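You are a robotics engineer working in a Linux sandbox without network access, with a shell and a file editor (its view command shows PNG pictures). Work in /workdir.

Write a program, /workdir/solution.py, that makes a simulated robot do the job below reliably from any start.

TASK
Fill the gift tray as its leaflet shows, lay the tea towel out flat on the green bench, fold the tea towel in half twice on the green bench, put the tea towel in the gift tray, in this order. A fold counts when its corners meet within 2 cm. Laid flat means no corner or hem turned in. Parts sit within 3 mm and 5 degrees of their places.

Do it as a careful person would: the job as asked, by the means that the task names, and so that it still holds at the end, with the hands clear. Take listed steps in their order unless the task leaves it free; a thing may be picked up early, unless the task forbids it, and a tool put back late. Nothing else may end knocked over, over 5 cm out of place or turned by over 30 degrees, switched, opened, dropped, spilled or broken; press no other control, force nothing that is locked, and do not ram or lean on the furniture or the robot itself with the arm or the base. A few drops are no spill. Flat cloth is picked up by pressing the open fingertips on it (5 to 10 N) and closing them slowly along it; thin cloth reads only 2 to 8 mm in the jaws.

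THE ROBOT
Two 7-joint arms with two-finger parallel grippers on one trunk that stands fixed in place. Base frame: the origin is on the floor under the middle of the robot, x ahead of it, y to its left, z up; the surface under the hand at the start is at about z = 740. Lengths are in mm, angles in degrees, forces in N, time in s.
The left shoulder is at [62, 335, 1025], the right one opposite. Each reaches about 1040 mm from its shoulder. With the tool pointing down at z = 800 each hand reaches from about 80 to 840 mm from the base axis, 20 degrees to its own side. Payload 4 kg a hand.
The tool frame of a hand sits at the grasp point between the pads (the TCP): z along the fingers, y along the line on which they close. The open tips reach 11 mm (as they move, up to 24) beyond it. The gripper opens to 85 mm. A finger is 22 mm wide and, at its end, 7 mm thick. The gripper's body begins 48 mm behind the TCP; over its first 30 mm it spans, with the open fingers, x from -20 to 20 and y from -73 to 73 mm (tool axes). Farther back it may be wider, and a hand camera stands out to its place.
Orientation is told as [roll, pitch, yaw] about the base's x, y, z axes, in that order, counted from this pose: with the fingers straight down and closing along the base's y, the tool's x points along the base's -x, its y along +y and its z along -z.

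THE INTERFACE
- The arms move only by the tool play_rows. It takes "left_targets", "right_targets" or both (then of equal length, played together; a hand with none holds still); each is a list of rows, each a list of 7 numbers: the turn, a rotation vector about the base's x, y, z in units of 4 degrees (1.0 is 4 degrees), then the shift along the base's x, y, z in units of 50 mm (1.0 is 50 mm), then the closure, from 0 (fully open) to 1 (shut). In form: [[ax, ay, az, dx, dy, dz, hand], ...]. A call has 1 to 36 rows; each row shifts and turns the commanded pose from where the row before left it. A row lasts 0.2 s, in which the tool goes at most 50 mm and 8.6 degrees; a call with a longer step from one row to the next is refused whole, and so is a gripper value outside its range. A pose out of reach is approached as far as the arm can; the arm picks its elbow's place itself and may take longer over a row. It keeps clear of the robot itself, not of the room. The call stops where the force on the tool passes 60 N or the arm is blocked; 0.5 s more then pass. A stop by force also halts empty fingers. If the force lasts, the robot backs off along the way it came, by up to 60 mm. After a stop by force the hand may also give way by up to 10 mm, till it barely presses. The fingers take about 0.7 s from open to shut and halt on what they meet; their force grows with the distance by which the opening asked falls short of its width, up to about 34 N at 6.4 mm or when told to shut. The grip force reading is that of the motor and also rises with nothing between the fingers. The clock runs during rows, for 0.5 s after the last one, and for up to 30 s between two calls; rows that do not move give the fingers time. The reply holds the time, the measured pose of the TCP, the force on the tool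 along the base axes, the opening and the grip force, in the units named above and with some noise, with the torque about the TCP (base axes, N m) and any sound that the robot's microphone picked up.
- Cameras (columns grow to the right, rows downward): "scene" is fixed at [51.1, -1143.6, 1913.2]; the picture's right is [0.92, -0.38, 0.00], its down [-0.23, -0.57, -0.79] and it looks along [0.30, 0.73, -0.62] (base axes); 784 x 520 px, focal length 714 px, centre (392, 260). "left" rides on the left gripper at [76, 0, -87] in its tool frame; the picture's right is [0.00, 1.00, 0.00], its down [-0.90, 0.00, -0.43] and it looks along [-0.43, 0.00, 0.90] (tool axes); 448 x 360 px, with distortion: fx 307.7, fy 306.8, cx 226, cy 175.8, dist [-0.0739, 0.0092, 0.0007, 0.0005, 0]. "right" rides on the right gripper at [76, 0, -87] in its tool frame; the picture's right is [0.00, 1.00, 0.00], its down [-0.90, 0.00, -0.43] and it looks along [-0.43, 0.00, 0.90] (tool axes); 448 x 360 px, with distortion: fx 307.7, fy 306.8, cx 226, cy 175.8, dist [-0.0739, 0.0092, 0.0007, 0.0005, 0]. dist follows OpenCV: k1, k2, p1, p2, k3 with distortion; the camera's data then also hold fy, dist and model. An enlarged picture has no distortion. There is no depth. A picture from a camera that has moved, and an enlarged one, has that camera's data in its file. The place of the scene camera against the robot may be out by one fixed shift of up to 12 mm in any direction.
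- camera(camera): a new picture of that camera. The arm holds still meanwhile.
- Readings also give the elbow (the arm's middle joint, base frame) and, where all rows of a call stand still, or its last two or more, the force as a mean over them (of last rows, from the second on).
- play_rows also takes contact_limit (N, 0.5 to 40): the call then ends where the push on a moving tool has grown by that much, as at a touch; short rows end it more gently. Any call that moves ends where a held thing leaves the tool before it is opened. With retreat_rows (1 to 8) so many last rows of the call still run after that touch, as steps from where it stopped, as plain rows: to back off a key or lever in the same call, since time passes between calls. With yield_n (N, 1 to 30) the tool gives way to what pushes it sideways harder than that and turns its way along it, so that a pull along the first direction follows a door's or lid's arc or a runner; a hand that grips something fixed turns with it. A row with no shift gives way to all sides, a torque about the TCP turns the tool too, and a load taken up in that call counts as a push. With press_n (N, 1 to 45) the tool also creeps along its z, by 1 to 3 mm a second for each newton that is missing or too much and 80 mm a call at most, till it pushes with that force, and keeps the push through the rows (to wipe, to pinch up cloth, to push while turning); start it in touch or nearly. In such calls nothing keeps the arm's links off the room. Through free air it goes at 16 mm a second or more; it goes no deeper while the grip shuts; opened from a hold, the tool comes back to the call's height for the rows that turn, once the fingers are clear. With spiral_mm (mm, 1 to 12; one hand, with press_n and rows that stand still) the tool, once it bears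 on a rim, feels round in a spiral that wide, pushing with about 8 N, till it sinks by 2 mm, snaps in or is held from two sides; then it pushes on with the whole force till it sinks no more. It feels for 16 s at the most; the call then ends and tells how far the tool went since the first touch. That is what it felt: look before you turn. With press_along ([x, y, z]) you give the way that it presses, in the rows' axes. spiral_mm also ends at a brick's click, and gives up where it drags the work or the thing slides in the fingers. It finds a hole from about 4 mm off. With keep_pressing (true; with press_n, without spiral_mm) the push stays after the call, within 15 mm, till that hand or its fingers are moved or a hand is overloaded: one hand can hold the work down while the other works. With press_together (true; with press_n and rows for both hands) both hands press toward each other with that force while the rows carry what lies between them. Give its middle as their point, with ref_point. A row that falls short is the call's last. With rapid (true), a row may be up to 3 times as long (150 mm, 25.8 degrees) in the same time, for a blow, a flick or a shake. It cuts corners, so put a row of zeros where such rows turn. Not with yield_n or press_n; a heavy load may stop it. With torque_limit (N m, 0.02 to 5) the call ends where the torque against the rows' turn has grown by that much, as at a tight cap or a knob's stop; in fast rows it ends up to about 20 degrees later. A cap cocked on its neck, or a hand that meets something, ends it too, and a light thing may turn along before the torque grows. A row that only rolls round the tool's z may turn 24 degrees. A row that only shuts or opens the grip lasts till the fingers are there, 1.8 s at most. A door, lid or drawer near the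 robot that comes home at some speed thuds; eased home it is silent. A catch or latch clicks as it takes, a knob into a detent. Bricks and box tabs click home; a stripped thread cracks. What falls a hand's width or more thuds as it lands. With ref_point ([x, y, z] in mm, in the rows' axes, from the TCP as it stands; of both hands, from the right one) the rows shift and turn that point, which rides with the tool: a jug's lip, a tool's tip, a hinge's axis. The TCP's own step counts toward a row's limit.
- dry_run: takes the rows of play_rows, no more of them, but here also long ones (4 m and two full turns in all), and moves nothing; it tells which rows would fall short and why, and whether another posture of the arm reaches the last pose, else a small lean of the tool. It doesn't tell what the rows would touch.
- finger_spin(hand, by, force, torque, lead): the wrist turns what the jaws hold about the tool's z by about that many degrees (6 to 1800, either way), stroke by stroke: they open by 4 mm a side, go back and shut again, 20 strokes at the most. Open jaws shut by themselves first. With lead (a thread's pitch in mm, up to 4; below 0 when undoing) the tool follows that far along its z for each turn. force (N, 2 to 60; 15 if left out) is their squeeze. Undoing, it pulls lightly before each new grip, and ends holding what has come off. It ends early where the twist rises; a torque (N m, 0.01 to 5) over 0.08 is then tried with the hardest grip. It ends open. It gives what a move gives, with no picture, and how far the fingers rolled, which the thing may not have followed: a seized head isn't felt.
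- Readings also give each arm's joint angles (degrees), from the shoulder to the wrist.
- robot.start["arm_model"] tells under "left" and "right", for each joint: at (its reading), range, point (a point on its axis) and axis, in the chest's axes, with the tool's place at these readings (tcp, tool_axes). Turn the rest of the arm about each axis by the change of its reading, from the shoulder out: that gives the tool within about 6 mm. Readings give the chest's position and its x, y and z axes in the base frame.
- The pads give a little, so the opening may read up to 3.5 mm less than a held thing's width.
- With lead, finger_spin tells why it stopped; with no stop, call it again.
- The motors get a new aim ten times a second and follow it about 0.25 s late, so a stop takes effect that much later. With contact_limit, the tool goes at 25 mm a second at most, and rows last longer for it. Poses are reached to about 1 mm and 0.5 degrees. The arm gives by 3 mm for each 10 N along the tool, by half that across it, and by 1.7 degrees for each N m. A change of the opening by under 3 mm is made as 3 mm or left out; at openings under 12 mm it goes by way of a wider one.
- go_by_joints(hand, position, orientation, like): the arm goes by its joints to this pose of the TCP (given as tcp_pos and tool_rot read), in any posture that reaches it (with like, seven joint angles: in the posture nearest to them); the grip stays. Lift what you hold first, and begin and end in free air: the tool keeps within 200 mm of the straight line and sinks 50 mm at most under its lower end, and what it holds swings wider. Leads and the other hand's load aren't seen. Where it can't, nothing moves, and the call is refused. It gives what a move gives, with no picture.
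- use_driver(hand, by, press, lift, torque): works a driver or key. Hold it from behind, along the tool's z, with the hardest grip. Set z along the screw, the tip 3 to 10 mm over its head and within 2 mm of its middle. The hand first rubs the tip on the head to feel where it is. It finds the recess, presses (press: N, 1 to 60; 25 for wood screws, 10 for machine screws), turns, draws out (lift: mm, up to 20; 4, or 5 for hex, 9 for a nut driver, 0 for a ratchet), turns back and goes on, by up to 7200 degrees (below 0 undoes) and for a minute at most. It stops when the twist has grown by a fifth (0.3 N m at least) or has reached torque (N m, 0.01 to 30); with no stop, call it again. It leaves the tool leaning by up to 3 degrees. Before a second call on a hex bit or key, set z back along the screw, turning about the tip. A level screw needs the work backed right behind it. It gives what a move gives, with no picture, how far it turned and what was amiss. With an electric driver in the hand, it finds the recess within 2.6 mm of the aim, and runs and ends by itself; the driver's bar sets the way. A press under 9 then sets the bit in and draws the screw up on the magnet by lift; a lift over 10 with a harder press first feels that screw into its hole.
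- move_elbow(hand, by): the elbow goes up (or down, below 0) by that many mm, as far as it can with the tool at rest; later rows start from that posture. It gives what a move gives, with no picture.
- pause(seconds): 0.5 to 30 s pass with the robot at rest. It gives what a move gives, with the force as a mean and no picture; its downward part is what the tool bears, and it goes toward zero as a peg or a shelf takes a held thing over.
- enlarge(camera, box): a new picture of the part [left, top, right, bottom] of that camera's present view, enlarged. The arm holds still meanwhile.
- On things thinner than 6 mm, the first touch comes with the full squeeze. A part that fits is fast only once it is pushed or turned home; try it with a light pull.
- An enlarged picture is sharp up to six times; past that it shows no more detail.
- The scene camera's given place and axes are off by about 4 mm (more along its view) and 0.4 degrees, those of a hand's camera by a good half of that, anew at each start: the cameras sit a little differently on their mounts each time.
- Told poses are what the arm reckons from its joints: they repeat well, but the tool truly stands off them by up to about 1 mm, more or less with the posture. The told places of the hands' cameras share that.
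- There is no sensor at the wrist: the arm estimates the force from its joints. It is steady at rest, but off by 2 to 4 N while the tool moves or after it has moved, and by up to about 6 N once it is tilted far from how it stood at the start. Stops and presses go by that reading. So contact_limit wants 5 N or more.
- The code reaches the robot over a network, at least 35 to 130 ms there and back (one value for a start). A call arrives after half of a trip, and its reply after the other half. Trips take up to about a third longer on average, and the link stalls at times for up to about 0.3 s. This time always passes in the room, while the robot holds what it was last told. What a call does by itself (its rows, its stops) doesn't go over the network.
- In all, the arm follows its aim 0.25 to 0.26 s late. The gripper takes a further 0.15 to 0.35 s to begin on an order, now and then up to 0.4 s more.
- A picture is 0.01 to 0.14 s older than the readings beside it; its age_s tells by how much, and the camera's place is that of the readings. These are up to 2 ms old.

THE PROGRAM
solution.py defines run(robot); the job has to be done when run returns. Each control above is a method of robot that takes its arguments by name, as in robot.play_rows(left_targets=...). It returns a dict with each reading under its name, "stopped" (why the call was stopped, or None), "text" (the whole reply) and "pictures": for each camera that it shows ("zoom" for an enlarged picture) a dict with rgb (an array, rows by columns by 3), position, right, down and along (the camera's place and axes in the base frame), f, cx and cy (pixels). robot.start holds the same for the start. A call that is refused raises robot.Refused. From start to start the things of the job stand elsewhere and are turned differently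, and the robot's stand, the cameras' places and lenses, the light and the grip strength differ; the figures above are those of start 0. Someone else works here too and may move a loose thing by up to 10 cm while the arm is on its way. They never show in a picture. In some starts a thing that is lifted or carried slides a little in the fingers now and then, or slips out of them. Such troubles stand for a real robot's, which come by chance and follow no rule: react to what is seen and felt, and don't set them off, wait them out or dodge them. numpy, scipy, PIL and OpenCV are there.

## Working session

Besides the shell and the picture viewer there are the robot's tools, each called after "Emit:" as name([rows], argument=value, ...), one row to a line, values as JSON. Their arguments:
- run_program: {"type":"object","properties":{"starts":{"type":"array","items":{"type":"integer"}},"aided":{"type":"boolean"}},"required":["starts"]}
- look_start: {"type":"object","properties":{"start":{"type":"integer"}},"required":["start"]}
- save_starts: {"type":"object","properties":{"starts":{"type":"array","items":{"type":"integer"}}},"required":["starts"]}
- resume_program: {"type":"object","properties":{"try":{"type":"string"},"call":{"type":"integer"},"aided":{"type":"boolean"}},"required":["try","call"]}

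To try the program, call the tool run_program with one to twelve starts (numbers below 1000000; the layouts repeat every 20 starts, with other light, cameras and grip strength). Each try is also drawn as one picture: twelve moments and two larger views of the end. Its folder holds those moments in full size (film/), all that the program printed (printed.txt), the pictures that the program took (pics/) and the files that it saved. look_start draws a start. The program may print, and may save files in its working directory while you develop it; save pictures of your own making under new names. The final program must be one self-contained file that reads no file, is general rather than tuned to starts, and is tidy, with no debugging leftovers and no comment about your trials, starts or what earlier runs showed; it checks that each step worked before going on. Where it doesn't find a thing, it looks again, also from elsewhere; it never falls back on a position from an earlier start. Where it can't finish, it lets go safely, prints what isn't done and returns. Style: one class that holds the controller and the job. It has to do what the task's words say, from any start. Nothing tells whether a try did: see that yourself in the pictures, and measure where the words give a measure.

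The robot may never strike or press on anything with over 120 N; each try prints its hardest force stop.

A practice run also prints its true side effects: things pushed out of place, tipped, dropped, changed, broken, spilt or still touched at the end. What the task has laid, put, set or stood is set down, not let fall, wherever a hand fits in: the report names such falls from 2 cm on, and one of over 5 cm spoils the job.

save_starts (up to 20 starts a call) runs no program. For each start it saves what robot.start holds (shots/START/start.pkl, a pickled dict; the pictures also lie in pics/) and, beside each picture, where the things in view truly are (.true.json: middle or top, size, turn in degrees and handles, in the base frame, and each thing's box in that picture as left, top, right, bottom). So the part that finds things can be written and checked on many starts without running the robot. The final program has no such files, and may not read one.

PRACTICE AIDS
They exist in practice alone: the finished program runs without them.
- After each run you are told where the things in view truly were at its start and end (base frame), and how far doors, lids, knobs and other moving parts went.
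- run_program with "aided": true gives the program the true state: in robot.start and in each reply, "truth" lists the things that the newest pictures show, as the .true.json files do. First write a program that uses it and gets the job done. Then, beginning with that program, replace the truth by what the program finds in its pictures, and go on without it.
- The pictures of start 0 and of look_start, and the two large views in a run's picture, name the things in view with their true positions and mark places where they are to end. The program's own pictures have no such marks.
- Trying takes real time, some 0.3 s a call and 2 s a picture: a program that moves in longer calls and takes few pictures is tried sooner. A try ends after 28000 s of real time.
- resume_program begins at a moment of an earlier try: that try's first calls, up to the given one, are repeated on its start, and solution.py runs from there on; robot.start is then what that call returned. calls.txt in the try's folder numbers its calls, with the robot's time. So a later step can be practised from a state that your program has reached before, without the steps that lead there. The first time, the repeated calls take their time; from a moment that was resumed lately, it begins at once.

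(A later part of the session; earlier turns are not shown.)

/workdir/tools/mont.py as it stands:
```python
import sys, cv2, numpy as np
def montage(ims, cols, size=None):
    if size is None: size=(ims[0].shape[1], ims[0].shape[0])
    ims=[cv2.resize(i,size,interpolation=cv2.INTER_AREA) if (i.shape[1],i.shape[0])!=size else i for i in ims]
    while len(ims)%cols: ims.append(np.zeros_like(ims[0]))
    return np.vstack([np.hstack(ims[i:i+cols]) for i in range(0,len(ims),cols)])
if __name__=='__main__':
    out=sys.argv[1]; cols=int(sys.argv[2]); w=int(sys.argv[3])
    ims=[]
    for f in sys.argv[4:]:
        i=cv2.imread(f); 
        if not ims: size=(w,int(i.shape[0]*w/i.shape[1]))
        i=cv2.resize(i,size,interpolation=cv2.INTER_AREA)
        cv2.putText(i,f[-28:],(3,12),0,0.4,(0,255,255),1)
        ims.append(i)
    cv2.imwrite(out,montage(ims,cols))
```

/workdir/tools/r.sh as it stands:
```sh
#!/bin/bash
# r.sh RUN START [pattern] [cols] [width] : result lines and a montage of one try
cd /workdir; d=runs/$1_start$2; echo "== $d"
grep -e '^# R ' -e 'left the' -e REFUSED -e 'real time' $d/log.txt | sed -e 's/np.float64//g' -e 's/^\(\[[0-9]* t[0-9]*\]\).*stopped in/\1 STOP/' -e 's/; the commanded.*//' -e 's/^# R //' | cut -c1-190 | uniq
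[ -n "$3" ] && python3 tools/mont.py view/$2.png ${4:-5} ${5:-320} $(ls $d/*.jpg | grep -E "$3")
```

Emit:
resume_program(try="015_start7", call=294, aided=true)

```text
start 7: the program ran to its end; ended at 571 s after 149 calls; force stops 0; side effects: none; picture: runs/079_start7/film.png
truly, at the start (base frame, mm): gift tray middle [419.0, 304.0, 755.0], turned -96.0 degrees; candle tin middle [538.0, 96.0, 761.0], turned -69.0 degrees; match jar middle [608.0, 135.0, 769.0], turned -74.0 degrees; beeswax votive middle [452.0, 69.0, 765.0], turned 117.0 degrees; tin lid middle [286.0, 15.0, 746.0], turned -87.0 degrees; jar cork middle [370.0, 39.0, 751.0], turned 32.0 degrees; tea towel middle [380.0, -123.0, 761.0], its own corners [[476.0, -21.0, 751.0], [485.0, -76.0, 746.0], [312.0, -248.0, 741.0], [407.0, -42.0, 762.0]], 21% lying open; green bench top [588.0, -244.0, 740.0], turned -90.0 degrees; gift tray top [422.0, 342.0, 744.0], turned -96.0 degrees; gift tray leaflet middle [761.0, 136.0, 873.0], turned -94.0 degrees
truly, at the end (base frame, mm): gift tray middle [419.0, 304.0, 755.0], turned -96.0 degrees; candle tin middle [491.0, 201.0, 769.0], turned -69.0 degrees; match jar middle [406.0, 209.0, 777.0], turned -74.0 degrees; beeswax votive middle [325.0, 217.0, 773.0], turned 117.0 degrees; tin lid middle [491.0, 201.0, 787.0], turned -87.0 degrees; jar cork middle [406.0, 209.0, 808.0], turned 32.0 degrees; tea towel middle [431.0, 350.0, 756.0], its own corners [[306.0, 411.0, 745.0], [324.0, 431.0, 747.0], [495.0, 360.0, 745.0], [302.0, 397.0, 745.0]], 26% lying open; green bench top [588.0, -244.0, 740.0], turned -90.0 degrees; gift tray top [423.0, 342.0, 744.0], turned -96.0 degrees; yellow t-shirt middle [472.0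, -568.0, 775.0], its own corners (two of the hem, then the upper outer ends) [[392.0, -564.0, 743.0], [468.0, -546.0, 742.0], [490.0, -667.0, 741.0], [412.0, -496.0, 743.0]], the middle of its top edge [565.0, -621.0, 742.0], 17% lying open; folded yellow t-shirt middle [460.0, -835.0, 771.0], turned -89.0 degrees; folded yellow t-shirt middle [457.0, -832.0, 750.0], turned -91.0 degrees; gift tray leaflet middle [761.0, 136.0, 873.0], turned -94.0 degrees
```

```bash
cd /workdir; tools/r.sh 079 7 'ironed|packet|down|free|shape' 7 270
```

```text
== runs/079_start7
zone [-468.  144.] [ 454. -135.] 654.0
view TRUE [[301,116,741],[584,106,747],[586,-319,741],[297,-315,741]] open 0.98 top 750 d [283,289,431,425,520,510]
folded? 0 [432. 289. 435. 287.] gaps [8. 7. 3. 3.] 1.007 [1.0, 1.0, 1.0, 1.0]
STATE 19 394 folds s ['smooth']
ironed 26 [70.3, 70.8] [[559, 75, 790], [558, -284, 793]] TRUE [[318,143,741],[606,141,746],[620,-281,741],[329,-292,741]] open 0.99 top 750 d [288,291,435,422,521,514]
view TRUE [[318,143,741],[606,141,746],[620,-281,741],[329,-292,741]] open 0.99 top 750 d [288,291,435,422,521,514]
folded? 0 [433. 293. 436. 289.] gaps [7. 7. 4. 4.] 1.006 [1.0, 1.0, 1.0, 1.0]
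pinched 40 [2.4, 1.9] [[595, 129, 741], [334, 125, 741]] TRUE [[322,125,755],[598,130,751],[615,-276,741],[324,-282,741]] open 0.96 top 762 d [276,291,407,406,497,495]
stretched 262 44 [] [] TRUE [[390,-189,1214],[389,87,1210],[397,103,783],[370,-181,782]] open 0.05 top 1217 d [276,285,433,427,521,505]
down mates [312. 114.] [ 310. -183.] 58 [2.4, 1.9] [[332, 96, 747], [329, -165, 746]] TRUE [[329,-177,760],[332,98,757],[309,111,747],[310,-182,749]] open 0.5 top 764 d [275,293,23,28,289,28
free 62 [40.0, 40.4] [[313, 96, 806], [310, -165, 805]] TRUE [[297,-173,744],[321,112,750],[309,113,746],[293,-180,743]] open 0.52 top 757 d [286,293,8,13,286,293]
[67 t469] STOP row 3 (right hand): the held thing left the tool
ironed 70 [69.6, 70.3] [[350, 81, 793], [348, -151, 794]] TRUE [[273,-165,744],[301,124,750],[291,124,741],[272,-170,743]] open 0.51 top 754 d [290,295,5,13,290,296]
view TRUE [[273,-165,744],[301,124,750],[291,124,741],[272,-170,743]] open 0.51 top 754 d [290,295,5,13,290,296]
folded? 1 [304. 211. 297. 212.] gaps [8. 2. 2. 3.] 1.015 [0.98, 0.98, 1.0, 0.99]
HALF 74
pinched 84 [6.0, 10.3] [[471, -142, 742], [290, -128, 742]] TRUE [[277,-134,761],[302,119,749],[292,119,743],[284,-133,754]] open 0.45 top 761 d [255,252,10,12,254,253]
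down mates [503. 119.] [290. 134.] 95 [5.5, 10.0] [[477, 68, 755], [301, 81, 755]] TRUE [[289,85,775],[298,126,750],[288,126,743],[295,82,768]] open 0.26 top 776 d [49,51,10,12,52,48]
opened 97 [] [] TRUE [[289,83,778],[299,127,749],[288,126,741],[293,80,771]] open 0.26 top 778 d [54,55,9,14,57,52]
free 100 [21.6, 22.3] [[478, 88, 818], [302, 100, 818]] TRUE [[289,127,752],[300,127,751],[288,126,741],[290,117,751]] open 0.27 top 774 d [11,14,10,16,11,14]
[105 t513] STOP row 3 (left hand): the held thing left the tool
ironed 108 [80.0, 80.8] [[478, 67, 791], [301, 83, 793]] TRUE [[292,150,750],[302,151,750],[290,150,741],[293,143,750]] open 0.27 top 763 d [10,12,7,15,9,12]
view TRUE [[292,150,750],[302,151,750],[290,150,741],[293,143,750]] open 0.27 top 763 d [10,12,7,15,9,12]
folded? 2 [151. 214. 147. 218.] gaps [7. 2. 2. 1.] 1.021 [0.99, 0.99, 0.99, 1.0]
PACKET 112
pinched 122 [6.8] [[334, 102, 744]] TRUE [[318,126,757],[325,138,762],[301,147,749],[329,132,767]] open 0.24 top 777 d [15,37,16,29,28,9]
packet 126 [4.0] [[480, 90, 1017]] TRUE [[477,118,1034],[485,130,1033],[445,86,845],[481,120,1038]] open 0.12 top 1050 d [14,199,6,197,194,12]
down 136 [4.0] [[375, 372, 757]] TRUE [[368,402,771],[374,411,777],[496,359,745],[371,403,777]] open 0.21 top 792 d [12,136,7,136,138,9]
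free 138 [40.0] [[359, 373, 820]] TRUE [[322,410,745],[339,429,747],[496,359,745],[320,400,745]] open 0.25 top 791 d [26,181,10,172,181,35]
view TRUE [[322,410,745],[339,429,747],[496,359,745],[320,400,745]] open 0.25 top 791 d [26,181,10,172,181,35]
in tray 1.0 1.05 [[-72.0, -95.0], [-97.0, 94.0], [25.0, 133.0], [45.0, -95.0]]
[145 t569] STOP row 3 (left hand): the held thing left the tool
ironed 147 [75.1] [[383, 395, 797]] TRUE [[306,411,745],[324,431,747],[495,360,745],[302,397,745]] open 0.26 top 794 d [27,197,15,185,196,41]
view TRUE [[306,411,745],[324,431,747],[495,360,745],[302,397,745]] open 0.26 top 794 d [27,197,15,185,196,41]
in tray 1.0 1.08 [[-67.0, -122.0], [-94.0, 79.0], [33.0, 117.0], [49.0, -98.0]]
# real time 863
```

View /workdir/view/7.png

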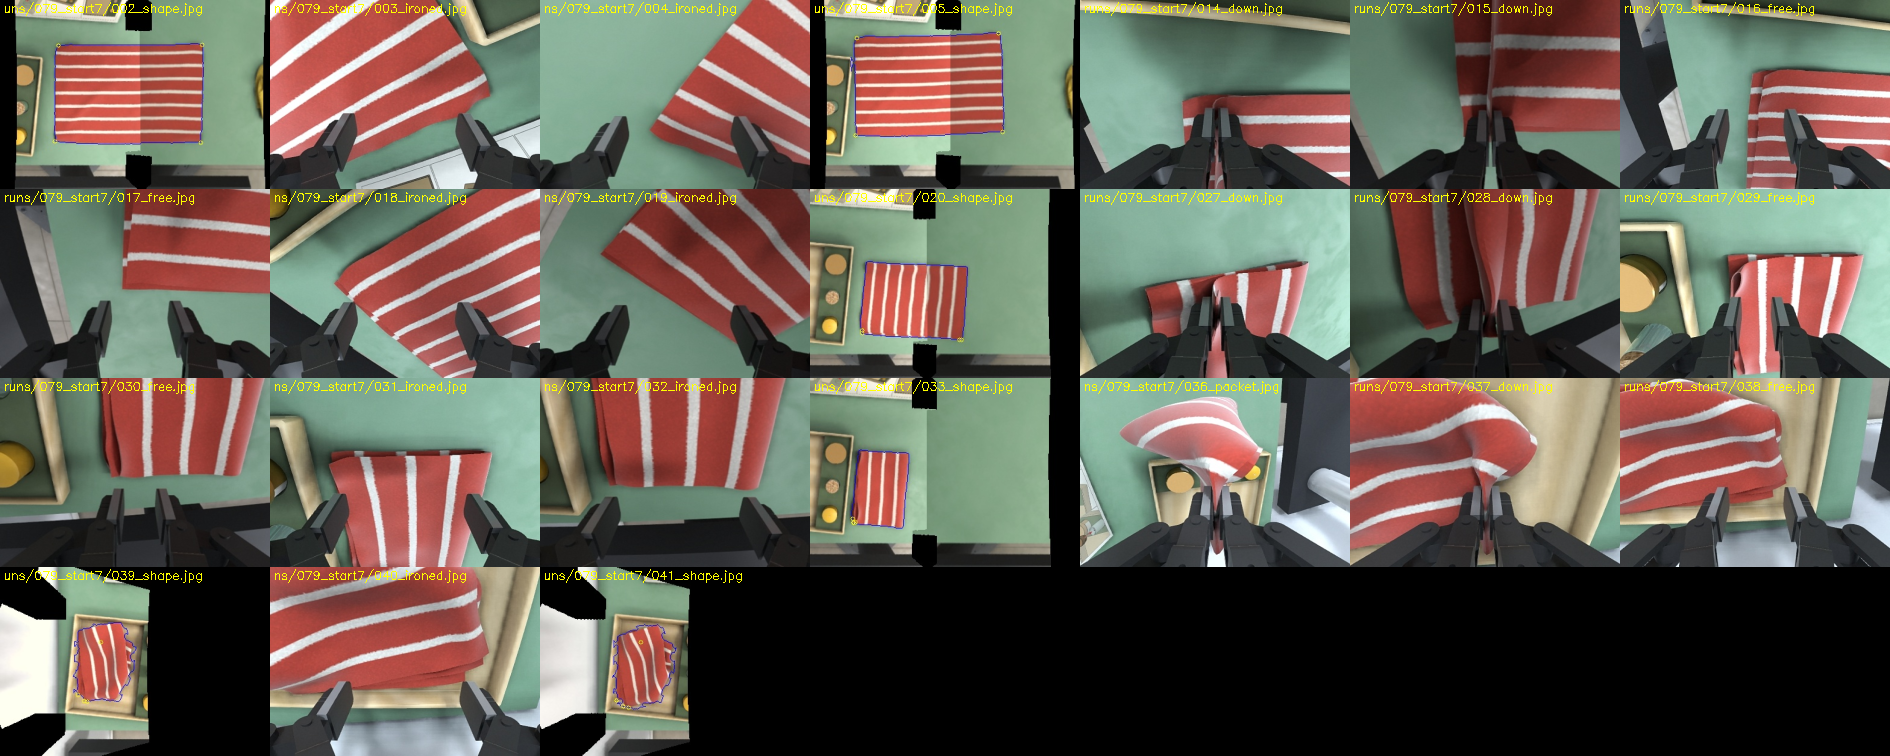

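```bash
cd /workdir; wc -l dev/*.py; cat dev/70_cloth.py
```

```text
    75 dev/10_head.py
   172 dev/20_arms.py
   289 dev/30_see.py
    90 dev/40_room.py
   234 dev/50_fill.py
   134 dev/60_towel.py
   428 dev/70_cloth.py
    53 dev/base0.py
   110 dev/dbg.py
   294 dev/dbg_old.py
  1879 total

    # ------------------------------------------------------------------ handling cloth

    def corner_grip(self, corner, outward, inset=INSET, width=64.0):
        """A grip across a corner, with a finger on the bench on either side of it."""
        return Grip(corner, self.unit(outward), inset, self.leftward(self.unit(outward)), width)

    def tip_grip(self, shape, tip):
        return self.corner_grip(tip, tip - self.grid[shape.mask & (np.linalg.norm(self.grid - tip, axis=-1) < 45.0)].mean(axis=0))

    def hem_grips(self, first, second, inward, inset=INSET, depth=30.0, roll=2.5):
        """Grips at the left and the right end of a hem, which gather it into a pleat between the fingers."""
        along = self.unit(first - second)
        return {hand: Grip(end, side * along, inset, inward, depth + 10.0, depth, roll) for (hand, side), end in zip(SIDE.items(), (first, second))}

    @staticmethod
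    def grip_point(grip, spare=None):
        """Where the hand comes down for a grip; with the length that slips from a hem grip, the point that is held."""
        depth = grip.depth and grip.depth - (grip.width / 2 if spare is None else spare)
        return grip.corner - grip.inset * grip.outward + depth * grip.across

    def room_at(self, hand, tip, attitude, opening):
        """The room around a hand with its fingertips at this point; none if it is out of reach."""
        position, attitude = self.pose(tip, attitude, opening)
        return self.clearance(self.obstacles(tip, towel=False), position, attitude, opening) * self.reaches(hand, position, attitude)

    def grip_attitude(self, hand, grip, turn=0.0):
        """The attitude for a grip that leaves room for the hand and for a later turn, or None."""
        tip, options = self.at(self.grip_point(grip), BENCH + 6.0), [(-np.inf, None)]
        for side, tilt in itertools.product((1.0, -1.0), (0.0, 12.0, -12.0, 24.0, -24.0)):
            yaw = self.heading(grip.across) - 90.0 * side
            attitude = np.array([yaw, tilt, grip.roll * side])
            room = self.room_at(hand, tip, attitude, grip.width)
            if room > 1.0 and tip[0] > self.front + 10.0 and abs(self.free_yaw(hand, tip, yaw) + turn) < 160.0:
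                options.append((min(room, 8.0) - 0.3 * abs(tilt) - 3.0 * grip.camera * self.direction(yaw) @ grip.outward, attitude))
        return max(options, key=lambda option: option[0])[1]

    def pinch(self, grips, turn=0.0):
        """Looks at each place from close by, presses the open fingertips down there and shuts them slowly."""
        attitudes = {hand: self.grip_attitude(hand, grip, turn) for hand, grip in grips.items()}
        if any(attitude is None for attitude in attitudes.values()):
            raise Failed("the towel lies out of reach")

        def poses(height):
            return {hand: self.pose(self.at(self.grip_point(grip), height), attitudes[hand], grip.width) for hand, grip in grips.items()}

        self.closure.update(dict.fromkeys(grips, 0.0))
        self.move({hand: (self.at(pose[0], max(self.position(hand)[2] - 150.0, 900.0)), pose[1]) for hand, pose in poses(850.0).items()})
        if "left" in grips:
            self.raise_elbow(-30.0)
        self.move(poses(850.0), still=2)
        grips = {hand: self.find_corner(hand, grip) for hand, grip in grips.items()}
        self.closure.update({hand: 1.0 - grip.width / FULL_OPENING for hand, grip in grips.items()})
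        self.move(poses(BENCH + 35.0), step=25.0, still=1)
        self.move(poses(BENCH + 5.0), step=12.0)
        for _ in range(4):
            if self.gather(grips):
                break
        self.debug_held('pinched', grips)  #DBG
        self.check_hold(grips)

    def gather(self, grips):
        """Shuts the fingers while they press on the bench. False if a fold that gave way cut this short."""
        self.play({hand: [] for hand in grips}, still=4, **PRESS)
        rows = {}
        for hand, grip in grips.items():
            start = min(self.opening(hand), grip.width)
            widths = np.r_[np.linspace(start, min(start, 8.0), 8)[1:], np.zeros(3)]
            creeps = -np.diff(widths, prepend=start) * (0.4 if grip.depth > 40 else 0.25 if grip.depth else 0.0)
            rows[hand] = [[0.0, 0.0, 0.0, *(creep * grip.across / 50.0), 0.0, 1.0 - width / FULL_OPENING] for creep, width in zip(creeps, widths)]
            self.closure[hand] = 1.0
        if self.play_rows(rows, **PRESS)["stopped"]:
            return False
        for _ in range(3):
            loose = [hand for hand in grips if self.state[hand + "_gripper_force"] < 9.0 and self.opening(hand) > 3.5]
            if loose:
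                before = [(self.opening(h), self.state[h + "_gripper_force"]) for h in loose]  #DBG
                self.play_rows({hand: [[0.0] * 6 + [1.0 - (self.opening(hand) + 4.0) / FULL_OPENING]] + [[0.0] * 6 + [1.0]] * 4 for hand in loose})
                self.note('R again', before, [(self.opening(h), self.state[h + "_gripper_force"]) for h in loose])  #DBG
        return True

    def holds_cloth(self, hand):
        return self.closure[hand] == 1.0 and 0.5 < self.opening(hand) < 25.0 and self.state[hand + "_gripper_force"] > 1.5

    def check_hold(self, hands):
        if not all(self.holds_cloth(hand) for hand in hands):
            raise Failed("the towel is not in the fingers")

    def carry(self, goals, **options):
        """Moves the fingertips of hands that hold cloth to (point, attitude) goals."""
        poses = {hand: self.pose(np.asarray(tip, float), self.attitude(hand) if attitude is None else attitude) for hand, (tip, attitude) in goals.items()}
        for _ in range(4):
            stopped = self.move(poses, **options)["stopped"]
            self.check_hold(goals)
            if not stopped:
                return
        raise Failed("the arm is held up")

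    def bar(self):
        """The line between the fingertips of the two hands: its middle, the way that it faces and its length."""
        line = (self.tip("left") - self.tip("right"))[:2]
        return (self.tip("left") + self.tip("right"))[:2] / 2, self.heading(line) - 90.0, np.linalg.norm(line)

    def sweep(self, middle, height, facing=None, span=None, lean=0.0, step=20.0, **options):
        """Moves the two hands as if they held the ends of a bar; they lean the way that it faces."""
        for _ in range(4):
            here, faces, length = self.bar()
            turn = 0.0 if facing is None else self.wrap(facing - faces)
            starts = {hand: np.array([*here, self.tip(hand)[2], 0.0, length, *self.upright(hand)[1]]) for hand in HANDS}
            goal = np.array([*middle, height, turn, span or length, *(lean * self.direction(faces + turn))])
            change = np.max([np.abs(goal - start) for start in starts.values()], axis=0)
            count = int(np.ceil(max((np.linalg.norm(change[:3]) + change[4] / 2) / step, (change[3] + np.linalg.norm(change[5:])) / 5.0, 1.0)))
            paths = {hand: [self.pose(row[:3] + self.at(side * row[4] / 2 * self.direction(faces + row[3] + 90.0), 0.0),
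                                      self.leaning(self.upright(hand)[0] + row[3], row[5:]))
                            for row in np.linspace(starts[hand], goal, count + 1)[1:]] for hand, side in SIDE.items()}
            stopped = self.play(paths, **options)["stopped"]
            self.check_hold(HANDS)
            if not stopped or "contact_limit" in options:
                return
        raise Failed("the arms are held up")

    def hang_over_edge(self, span, drop, y):
        """Lifts the towel, pulls the held points apart and lets its end down in front of the bench."""
        middle, _, length = self.bar()
        self.sweep(middle + 0.25 * (self.spot - middle), 900.0, span=min(length, span) - 6.0, step=25.0)
        self.sweep((390.0, y), BENCH + drop + 40.0, 0.0, step=28.0)
        self.sweep((390.0, y), BENCH + drop + 40.0, 0.0, span, step=5.0, contact_limit=6)
        self.debug_held(f'stretched {self.bar()[2]:.0f}', [])  #DBG
        self.sweep((self.front - 40.0, y), BENCH + drop + 30.0, 0.0, lean=25.0, step=25.0, still=2)
        self.sweep((self.front - 40.0, y), BENCH + drop - 40.0, 0.0, lean=25.0)

    def lay_out(self, span, drop, near, lean):
        """Draws the hanging towel up over the bench's edge and lays it down, so that it begins at x = near."""
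        self.hang_over_edge(span, drop, self.spot[1])
        self.sweep((self.front + 0.4 * drop, self.spot[1]), BENCH + 0.45 * drop, lean=20.0)
        self.sweep((near + drop - 35.0, self.spot[1]), BENCH + 28.0, lean=lean)
        self.sweep((near + drop, self.spot[1]), BENCH + 8.0, lean=lean, step=12.0, still=1)

    def let_go(self, hands, way, width, steps):
        """Opens and draws the fingers off; a step is (how far onward, how far up, the share of the lean that is left)."""
        self.closure.update(dict.fromkeys(hands, 1.0 - width / FULL_OPENING))
        self.play({hand: [self.pose(self.tip(hand) + self.at(on * way, up), self.leaning(self.upright(hand)[0], share * self.upright(hand)[1]))
                          for on, up, share in steps] for hand in hands})

    def stroke_off(self, hands, way, onward=45.0):
        """Lets go of a hem and strokes it over, so that it falls onward."""
        self.let_go(hands, way, 14.0, [(0, 1, 1.0), (0, 2, 1.0), (0, 3, 1.0), (0, 4, 1.0)])
        self.let_go(hands, way, 20.0, [(part * onward, up, share) for part, up, share in (
            (0.15, 3, 0.95), (0.3, 7, 0.85), (0.55, 13, 0.75), (0.8, 23, 0.65), (1.0, 40, 0.5), (1.0, 65, 0.35))])

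    def lift_off(self, hands):
        """Lets go of corners where they lie."""
        self.let_go(hands, AHEAD, 38.0, [(0, up, 1.0) for up in (0, 1, 2, 3, 12, 30, 65)])

    def spread_fingers(self, ways, reach, **options):
        """Opens each hand with its hind finger at rest, so that the other one goes this far its way."""
        widths = np.linspace(min(self.opening(hand) for hand in ways), reach, 9)
        rises = np.diff(self.tip_length(widths), prepend=self.tip_length(widths[0]))
        closures = 1.0 - np.r_[widths[1:], reach] / FULL_OPENING
        self.closure.update(dict.fromkeys(ways, closures[-1]))
        self.play_rows({hand: [[0.0, 0.0, 0.0, *(more / 100.0 * way), rise / 50.0, closure]
                               for more, rise, closure in zip(np.diff(widths, prepend=widths[0]), rises, closures)] for hand, way in ways.items()}, **options)

    def lift(self, hands, by):
        goals = {hand: (self.position(hand) + by * UP, None) for hand in hands}
        if self.move(goals, step=25.0)["stopped"]:
            self.move(goals)

    def iron(self, strokes, floor, reach=70.0):
        """Pins the cloth with one finger and strokes it flat with the other; a stroke is the point where it ends and its way."""
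        starts = {hand: (end - (reach + 4.0) * way, self.heading(way) + 90.0) for hand, (end, way) in strokes.items()}
        starts = {hand: (point, min(yaw, yaw + 180.0, key=lambda to: abs(self.yaw_change(hand, self.at(point, floor), to))))
                  for hand, (point, yaw) in starts.items()}
        self.closure.update(dict.fromkeys(strokes, 1.0))
        for height, step in ((55.0, 45.0), (5.0, 17.0)):
            self.move({hand: self.pose(self.at(point, floor + height), (yaw, 0.0, 0.0)) for hand, (point, yaw) in starts.items()}, step=step)
        self.play({hand: [] for hand in strokes}, still=3, **PRESS)
        self.spread_fingers({hand: way for hand, (_, way) in strokes.items()}, reach, **PRESS)
        self.lift(strokes, 60.0)
        self.debug_held('ironed', strokes)  #DBG

    def set_down(self, hands, point):
        """Draws held cloth down to a point of the bench and lets go."""
        by = self.at(point, BENCH + 25.0) - np.mean([self.tip(hand) for hand in hands], axis=0)
        self.move({hand: (self.position(hand) + by, None) for hand in hands}, step=30.0)
        self.lift_off(hands)

    def free_hands(self):
        """Sets cloth that is still held down on the free part of the bench and lifts the hands."""
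        hands = [hand for hand in HANDS if self.holds_cloth(hand)]
        middle = np.mean([self.tip(hand) for hand in hands or HANDS], axis=0)
        if hands and middle[2] > BENCH + 45.0:
            if len(hands) == 1:
                self.park(self.other(hands[0]))
            by = self.at(self.spot - (50.0, 0.0) - middle[:2], 0.0)
            self.move({hand: (self.position(hand) + by, None) for hand in hands}, step=30.0)
            self.set_down(hands, self.spot + (110.0, 0.0))
        elif hands:
            self.lift_off(hands)
        self.rise(900.0)

    def park(self, hand):
        """Takes a hand out of the other's way."""
        self.go(hand, self.at(self.position(hand), max(self.position(hand)[2], 900.0)))
        self.go(hand, (420.0, 290.0, 1100.0) if hand == "left" else (380.0, -620.0, 1100.0), (-90.0 * SIDE[hand], 0.0, 0.0))

    # ------------------------------------------------------------------ the towel's steps

    def pack_towel(self):
        """Looks at the towel and does the step that its shape calls for, till it lies folded in the tray."""
        self.plan_bench()
        folds, refolds = -1, 0
        for _ in range(45):
            try:
                shape = self.view_towel()
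                if folds < 0 and self.steps[-1:] == ["hem"] and self.is_folded(shape, 0, 20.0):
                    self.smooth_towel(shape)
                    continue
                reached = next((count for count in (folds + 1, folds) if 0 <= count <= 2 and self.is_folded(shape, count)), -1)
                refolds = refolds + 1 if reached == folds else 0
                folds = reached if refolds < 4 else -1
                self.done[1:] = JOBS[1:1 + (folds > -1) + (folds > 1)]
                self.note('R STATE', self.n, round(self.state['t']), 'folds', folds, self.steps[-3:])  #DBG
                if (self.fold_first, self.fold_second, self.put_in_tray, self.spread_out)[folds](shape):
                    return
            except (Failed, self.robot.Refused) as trouble:
                print("trying again:", trouble)
                self.note('R TROUBLE', self.n, trouble)  #DBG
                self.steps.append("trouble")
                self.free_hands()
        raise Failed("the towel could not be managed")

    def spread_out(self, shape):
        """One step toward a flat towel: lays it out by a long hem if one shows, else by two opposite corners."""
        hems = self.find_hems(shape) if "diagonal" in self.steps[-14:] else []
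        grips = [self.hem_grips(*hem) for hem in hems]
        grips = [pair for pair in grips if all(self.grip_attitude(hand, grip) is not None for hand, grip in pair.items())]
        if grips:
            self.note('R way', 0, 'near' if grips[0]['left'].across[0] > 0 else 'far')  #DBG
            self.steps.append("hem")
            self.pinch(grips[self.steps[-3:].count("trouble") % len(grips)])
            self.lay_out(LENGTH - 2 * INSET, WIDTH - INSET, self.spot[0] - WIDTH / 2, 26.0)
            self.stroke_off(HANDS, AHEAD)
        else:
            self.steps.append("diagonal")
            self.take_diagonal(shape)
            self.lay_out(np.hypot(LENGTH, WIDTH) - 2 * INSET - 15.0, WIDTH - 65.0, self.spot[0] - WIDTH / 2 + 10.0, 0.0)
            self.lift_off(HANDS)

    def take_diagonal(self, shape):
        """Passes the towel from hand to hand by its trailing corner till the two hold opposite corners."""
        tips = self.best_tips(shape, self.grid[shape.mask].mean(axis=0))
        grips = [(hand, self.tip_grip(shape, tip)) for tip in tips for hand in HANDS[::-1]]
        usable = [(hand, grip) for hand, grip in grips if self.grip_attitude(hand, grip) is not None]
        if not usable:
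            raise Failed("the towel lies out of reach")
        hand, grip = usable[self.steps[-6:].count("trouble") % len(usable)]
        self.park(self.other(hand))
        for enough in (DIAGONAL_TRAIL, DIAGONAL_TRAIL, DIAGONAL_TRAIL, 240.0, 240.0):
            self.pinch({hand: grip})
            self.carry({hand: (self.at(self.tip(hand), 900.0), None)}, step=35.0)
            holder, hand, grip = hand, self.other(hand), self.trail(hand)
            self.note('R tail at', round(np.linalg.norm(grip.corner - self.tip(holder)[:2])))  #DBG
            if np.linalg.norm(grip.corner - self.tip(holder)[:2]) > enough:
                self.pinch({hand: grip})
                self.carry({hand: (self.tip(hand) + (0.0, 25.0 * SIDE[holder], 130.0), None)}, step=30.0)
                return
            self.set_down([holder], self.tip(holder)[:2] + (100.0, -60.0 * SIDE[holder]))
            self.park(holder)
        raise Failed("no two opposite corners were found")

    def trail(self, hand):
        """Lets the towel hang from one hand and drags its lowest corner along the bench. Gives the grip for that corner."""
        side, other = SIDE[hand], self.other(hand)
        start, end = (self.zone[0] + 85.0, self.zone[1] - 25.0) if hand == "left" else (self.zone[1] - 85.0, self.zone[0] + 15.0)
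        start, end = np.array([self.spot[0] - 20.0, start]), np.array([self.spot[0] - 10.0, end])
        reach, yaw = SHOULDER[hand][:2] - start, -90.0 * side
        lean = np.clip(0.15 * (np.linalg.norm(reach) - 480.0), 12.0, 50.0)
        self.carry({hand: (self.at(self.spot, 1200.0), self.leaning(yaw, 25.0 * self.unit(reach)))}, step=40.0)
        self.carry({hand: (self.at(start, 1255.0), self.leaning(yaw, lean * self.unit(reach)))}, step=30.0, still=3)
        self.carry({hand: (self.at(end, 1000.0), (yaw, 0.0, 0.0))}, step=26.0)
        self.closure[other] = 0.0
        self.go(other, (450.0, end[1] - 400.0 * side, 1080.0), (-yaw, 8.0, 0.0), still=2)
        shape = self.shape_of([self.picture(other)])
        tips = [tip for tip in self.best_tips(shape, end) if (end[1] - tip[1]) * side > 60.0] if shape else []
        grips = [grip for grip in (self.tip_grip(shape, tip) for tip in tips) if self.grip_attitude(other, grip) is not None]
        if not grips:
            raise Failed("the towel's end does not lie on the bench")
        return grips[0]

    def smooth_towel(self, shape):
        """Strokes the two corners flat by which the towel was laid out."""
        self.steps.append("smooth")
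        self.note('R STATE', self.n, round(self.state['t']), 'folds', 's', self.steps[-3:])  #DBG
        _, b, c, _ = self.squared(shape)
        self.iron({hand: (corner - 6.0 * way, way) for hand, corner, way in (
            ("left", b, self.unit(shape.ahead + 1.5 * shape.left)), ("right", c, self.unit(shape.ahead - 1.5 * shape.left)))}, BENCH + LAYER)

    def fold_first(self, shape):
        """Hangs the towel from its left hem, lays the lower half out away from the robot and the upper half back on it."""
        self.steps.append("fold")
        a, b, _, _ = self.squared(shape)
        self.pinch(self.side_grips(b, a, -1.0, 1), 115.0 - self.heading(b - a))
        span, half = self.bar()[2], LENGTH / 2 - 14.0
        near, y = self.spot[0] - 115.0, min(self.zone[1] - WIDTH / 2 - 45.0, -20.0)
        self.hang_over_edge(span, LENGTH / 2 + half, y)
        self.sweep((self.front + 0.25 * LENGTH, y), BENCH + half + 0.15 * LENGTH, lean=12.0)
        self.sweep((near + 0.6 * LENGTH, y), BENCH + half + 12.0)
        self.sweep((near + LENGTH / 2 - 0.15 * half, y), BENCH + 0.9 * half)
        self.sweep((near + LENGTH / 2 - 0.5 * half, y), BENCH + 0.6 * half, still=2)
        corners = self.meet(np.array([near, y + WIDTH / 2]), np.array([near, y - WIDTH / 2]), 1, 0.0)
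        way = -self.direction(self.bar()[1])
        self.spread_fingers(dict.fromkeys(HANDS, way), 40.0)
        self.lift(HANDS, 60.0)
        self.debug_held('free', HANDS)  #DBG
        ways = {hand: self.unit(way - 0.8 * side * self.leftward(way)) for hand, side in SIDE.items()}
        self.iron({hand: (corner - 8.0 * ways[hand], ways[hand]) for hand, corner in zip(HANDS, corners)}, BENCH + 2 * LAYER)

    def fold_second(self, shape):
        """Takes both layers of the right side and turns them over on to the left side."""
        self.steps.append("fold")
        a, b, c, d = self.squared(shape)
        self.pinch(self.side_grips(c, d, 1.0, 2))
        start = self.bar()[0]
        way = a + b - 2 * start
        way *= 0.5 - 24.0 / np.linalg.norm(way / 2)
        for part, height, lean in ((0.08, 0.2, 0.0), (0.25, 0.38, -5.0), (0.5, 0.46, -13.0), (0.68, 0.4, -13.0)):
            self.sweep(start + part * way, BENCH + 8.0 + height * np.linalg.norm(way), lean=lean, step=14.0)
        self.settle(*HANDS)
        self.meet(b, a, 2, -26.0)
        way = -self.direction(self.bar()[1])
        ends = {hand: self.tip(hand)[:2] + 45.0 * way for hand in HANDS}
        self.let_go(HANDS, way, 16.0, [(0, 1, 1.0), (0, 2, 1.0), (0, 2, 1.0), (0, 2, 1.0)])
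        self.debug_held('opened', [])  #DBG
        self.let_go(HANDS, way, 22.0, [(6, 4, 0.9), (13, 9, 0.8), (20, 16, 0.65), (27, 26, 0.5), (30, 45, 0.3), (20, 60, 0.1)])
        self.debug_held('free', HANDS)  #DBG
        self.iron({hand: (end, way) for hand, end in ends.items()}, BENCH + 4 * LAYER, 80.0)

    def side_grips(self, first, second, side, layers):
        """Grips for the ends of a side, with the cloth to the left (1) or the right (-1) of the way from the second to the first."""
        grips = self.hem_grips(first, second, side * self.leftward(self.unit(first - second)), 14.0, 10.0 + 20.0 * layers, 2.0 + 0.5 * layers)
        return {**grips, "left": grips["left"]._replace(inset=6.0 + 8.0 * layers)}

    def meet(self, first, second, layers, lean):
        """Brings the held side down on the side that lies on the bench, whose corners are sought anew on the way. Gives these."""
        span, floor = self.bar()[2], BENCH + 4 * layers * LAYER - 1.0
        for reach, inside, height in ((70.0, 35.0, 45.0), (25.0, 0.0, 0.0)):
            if height or layers == 1:
                first, second = (self.find_corner(hand, mate, reach).corner for hand, mate in self.side_grips(first, second, -1.0, layers).items())
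            left, right = (self.grip_point(mate, 10.0 if layers == 1 else -3.0) for mate in self.side_grips(first, second, -1.0, layers).values())
            facing = self.heading(left - right) - 90.0
            self.sweep((left + right) / 2 + inside / layers * self.direction(facing), floor + height, facing,
                       min(np.linalg.norm(left - right), span), lean, 11.0, still=2)
        self.debug_held(f'down mates {first.round()} {second.round()}', HANDS)  #DBG
        return first, second

    def put_in_tray(self, shape):
        """Takes the packet by all four layers of its near side, and lays it down in the free room like a card."""
        self.steps.append("tray")
        a, _, _, d = corners = self.squared(shape)
        inward = -self.leftward(self.unit(a - d))
        grip = Grip(a, self.unit(a - d), 50.0, inward, 65.0, 55.0, 5.0, -1.0)
        self.park("right")
        self.pinch({"left": grip})
        along = self.direction(self.tray[2] + 90.0)
        along *= np.sign(along[0])
        length, yaw = LENGTH / 2 - 45.0, self.upright("left")[0]

        def swing(foot, way, floor, stops):
            for angle, lean in stops:
                out, up = (length - 6.0) * self.direction(angle)
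                self.carry({"left": (self.at(foot - out * way, floor + up), self.leaning(yaw, lean * way))}, step=18.0)

        foot = self.tip("left")[:2] + length * inward
        swing(foot, inward, BENCH + 4.0, ((25.0, 8.0), (55.0, 18.0)))
        self.carry({"left": (self.at(foot - 25.0 * inward, BENCH + length + 105.0), None)}, step=25.0, still=2)
        self.debug_held('packet', ['left'])  #DBG
        self.raise_elbow()
        aside = (self.grip_point(grip) - corners.mean(axis=0)) @ grip.outward
        foot = self.tray_point(COMPARTMENT[0]) + aside * self.leftward(along) + (LENGTH / 4 + 10.0) * along
        yaw += self.heading(along) - self.heading(inward)
        self.carry({"left": (self.at(foot, BENCH + length + 105.0), self.leaning(yaw, 10.0 * along))}, step=25.0)
        self.raise_elbow()
        self.carry({"left": (self.at(foot, BENCH + length + 25.0), None)}, step=20.0, still=3)
        swing(foot, along, BENCH + TRAY_FLOOR + 3.0, ((82.0, 10.0), (60.0, 10.0), (35.0, 8.0), (15.0, 6.0)))
        self.carry({"left": (self.at(foot - length * along, BENCH + TRAY_FLOOR + 10.0), self.leaning(yaw, 4.0 * along))}, step=12.0, still=1)
        self.debug_held('down', ['left'])  #DBG
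        self.let_go(["left"], -along, 40.0, [(on, up, 1.0) for on, up in ((2, 0), (5, 1), (10, 2), (15, 3), (15, 12), (15, 30), (15, 65))])
        self.debug_held('free', ['left'])  #DBG
        shape = self.view_tray()
        if shape is not None:
            room = np.array(COMPARTMENT[1]) / 2 - 27.0
            corner = shape.corners[0] + 5.0 * along - 22.0 * self.leftward(along)
            corner = self.tray_point(COMPARTMENT[0] + np.clip(self.in_tray_frame(corner) - COMPARTMENT[0], -room, room))
            self.iron({"left": (corner, -along)}, BENCH + TRAY_FLOOR + 4 * LAYER, 75.0)
            shape = self.view_tray()
        return shape is not None

    def view_tray(self):
        """The packet's shape, if it lies in the tray's free room and is as large as it should be."""
        middle = self.tray_point(COMPARTMENT[0])
        self.closure["left"] = 0.0
        self.go("left", self.at(middle + (0.0, -10.0), 1000.0), (90.0, 0.0, 0.0), still=2)
        shape = self.shape_of([self.picture("left")], BENCH + 10.0)
        if shape is None:
            return None
        inside = (np.abs(self.in_tray_frame(self.grid[shape.mask]) - COMPARTMENT[0]) < np.array(COMPARTMENT[1]) / 2 + 12.0).all(axis=1)
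        area = shape.mask.sum() * CELL ** 2 / (LENGTH * WIDTH / 4)
        self.note('R in tray', round(inside.mean(), 3), round(area, 2), (self.in_tray_frame(shape.corners) - COMPARTMENT[0]).round().tolist())  #DBG
        return shape if inside.mean() > 0.9 and 0.75 < area < 1.25 else None

    # ------------------------------------------------------------------ the job

    def run(self):
        try:
            self.fill_tray()
            self.done.append(JOBS[0])
            self.pack_towel()
            self.done = list(JOBS)
        except (Failed, self.robot.Refused) as trouble:
            print("stopped:", trouble)
        try:
            self.free_hands()
            self.rise(1000.0)
        except self.robot.Refused as trouble:
            print("the hands could not be cleared:", trouble)
        undone = [job for job in JOBS if job not in self.done]
        print("not done: " + "; ".join(undone) if undone else "all done")
```

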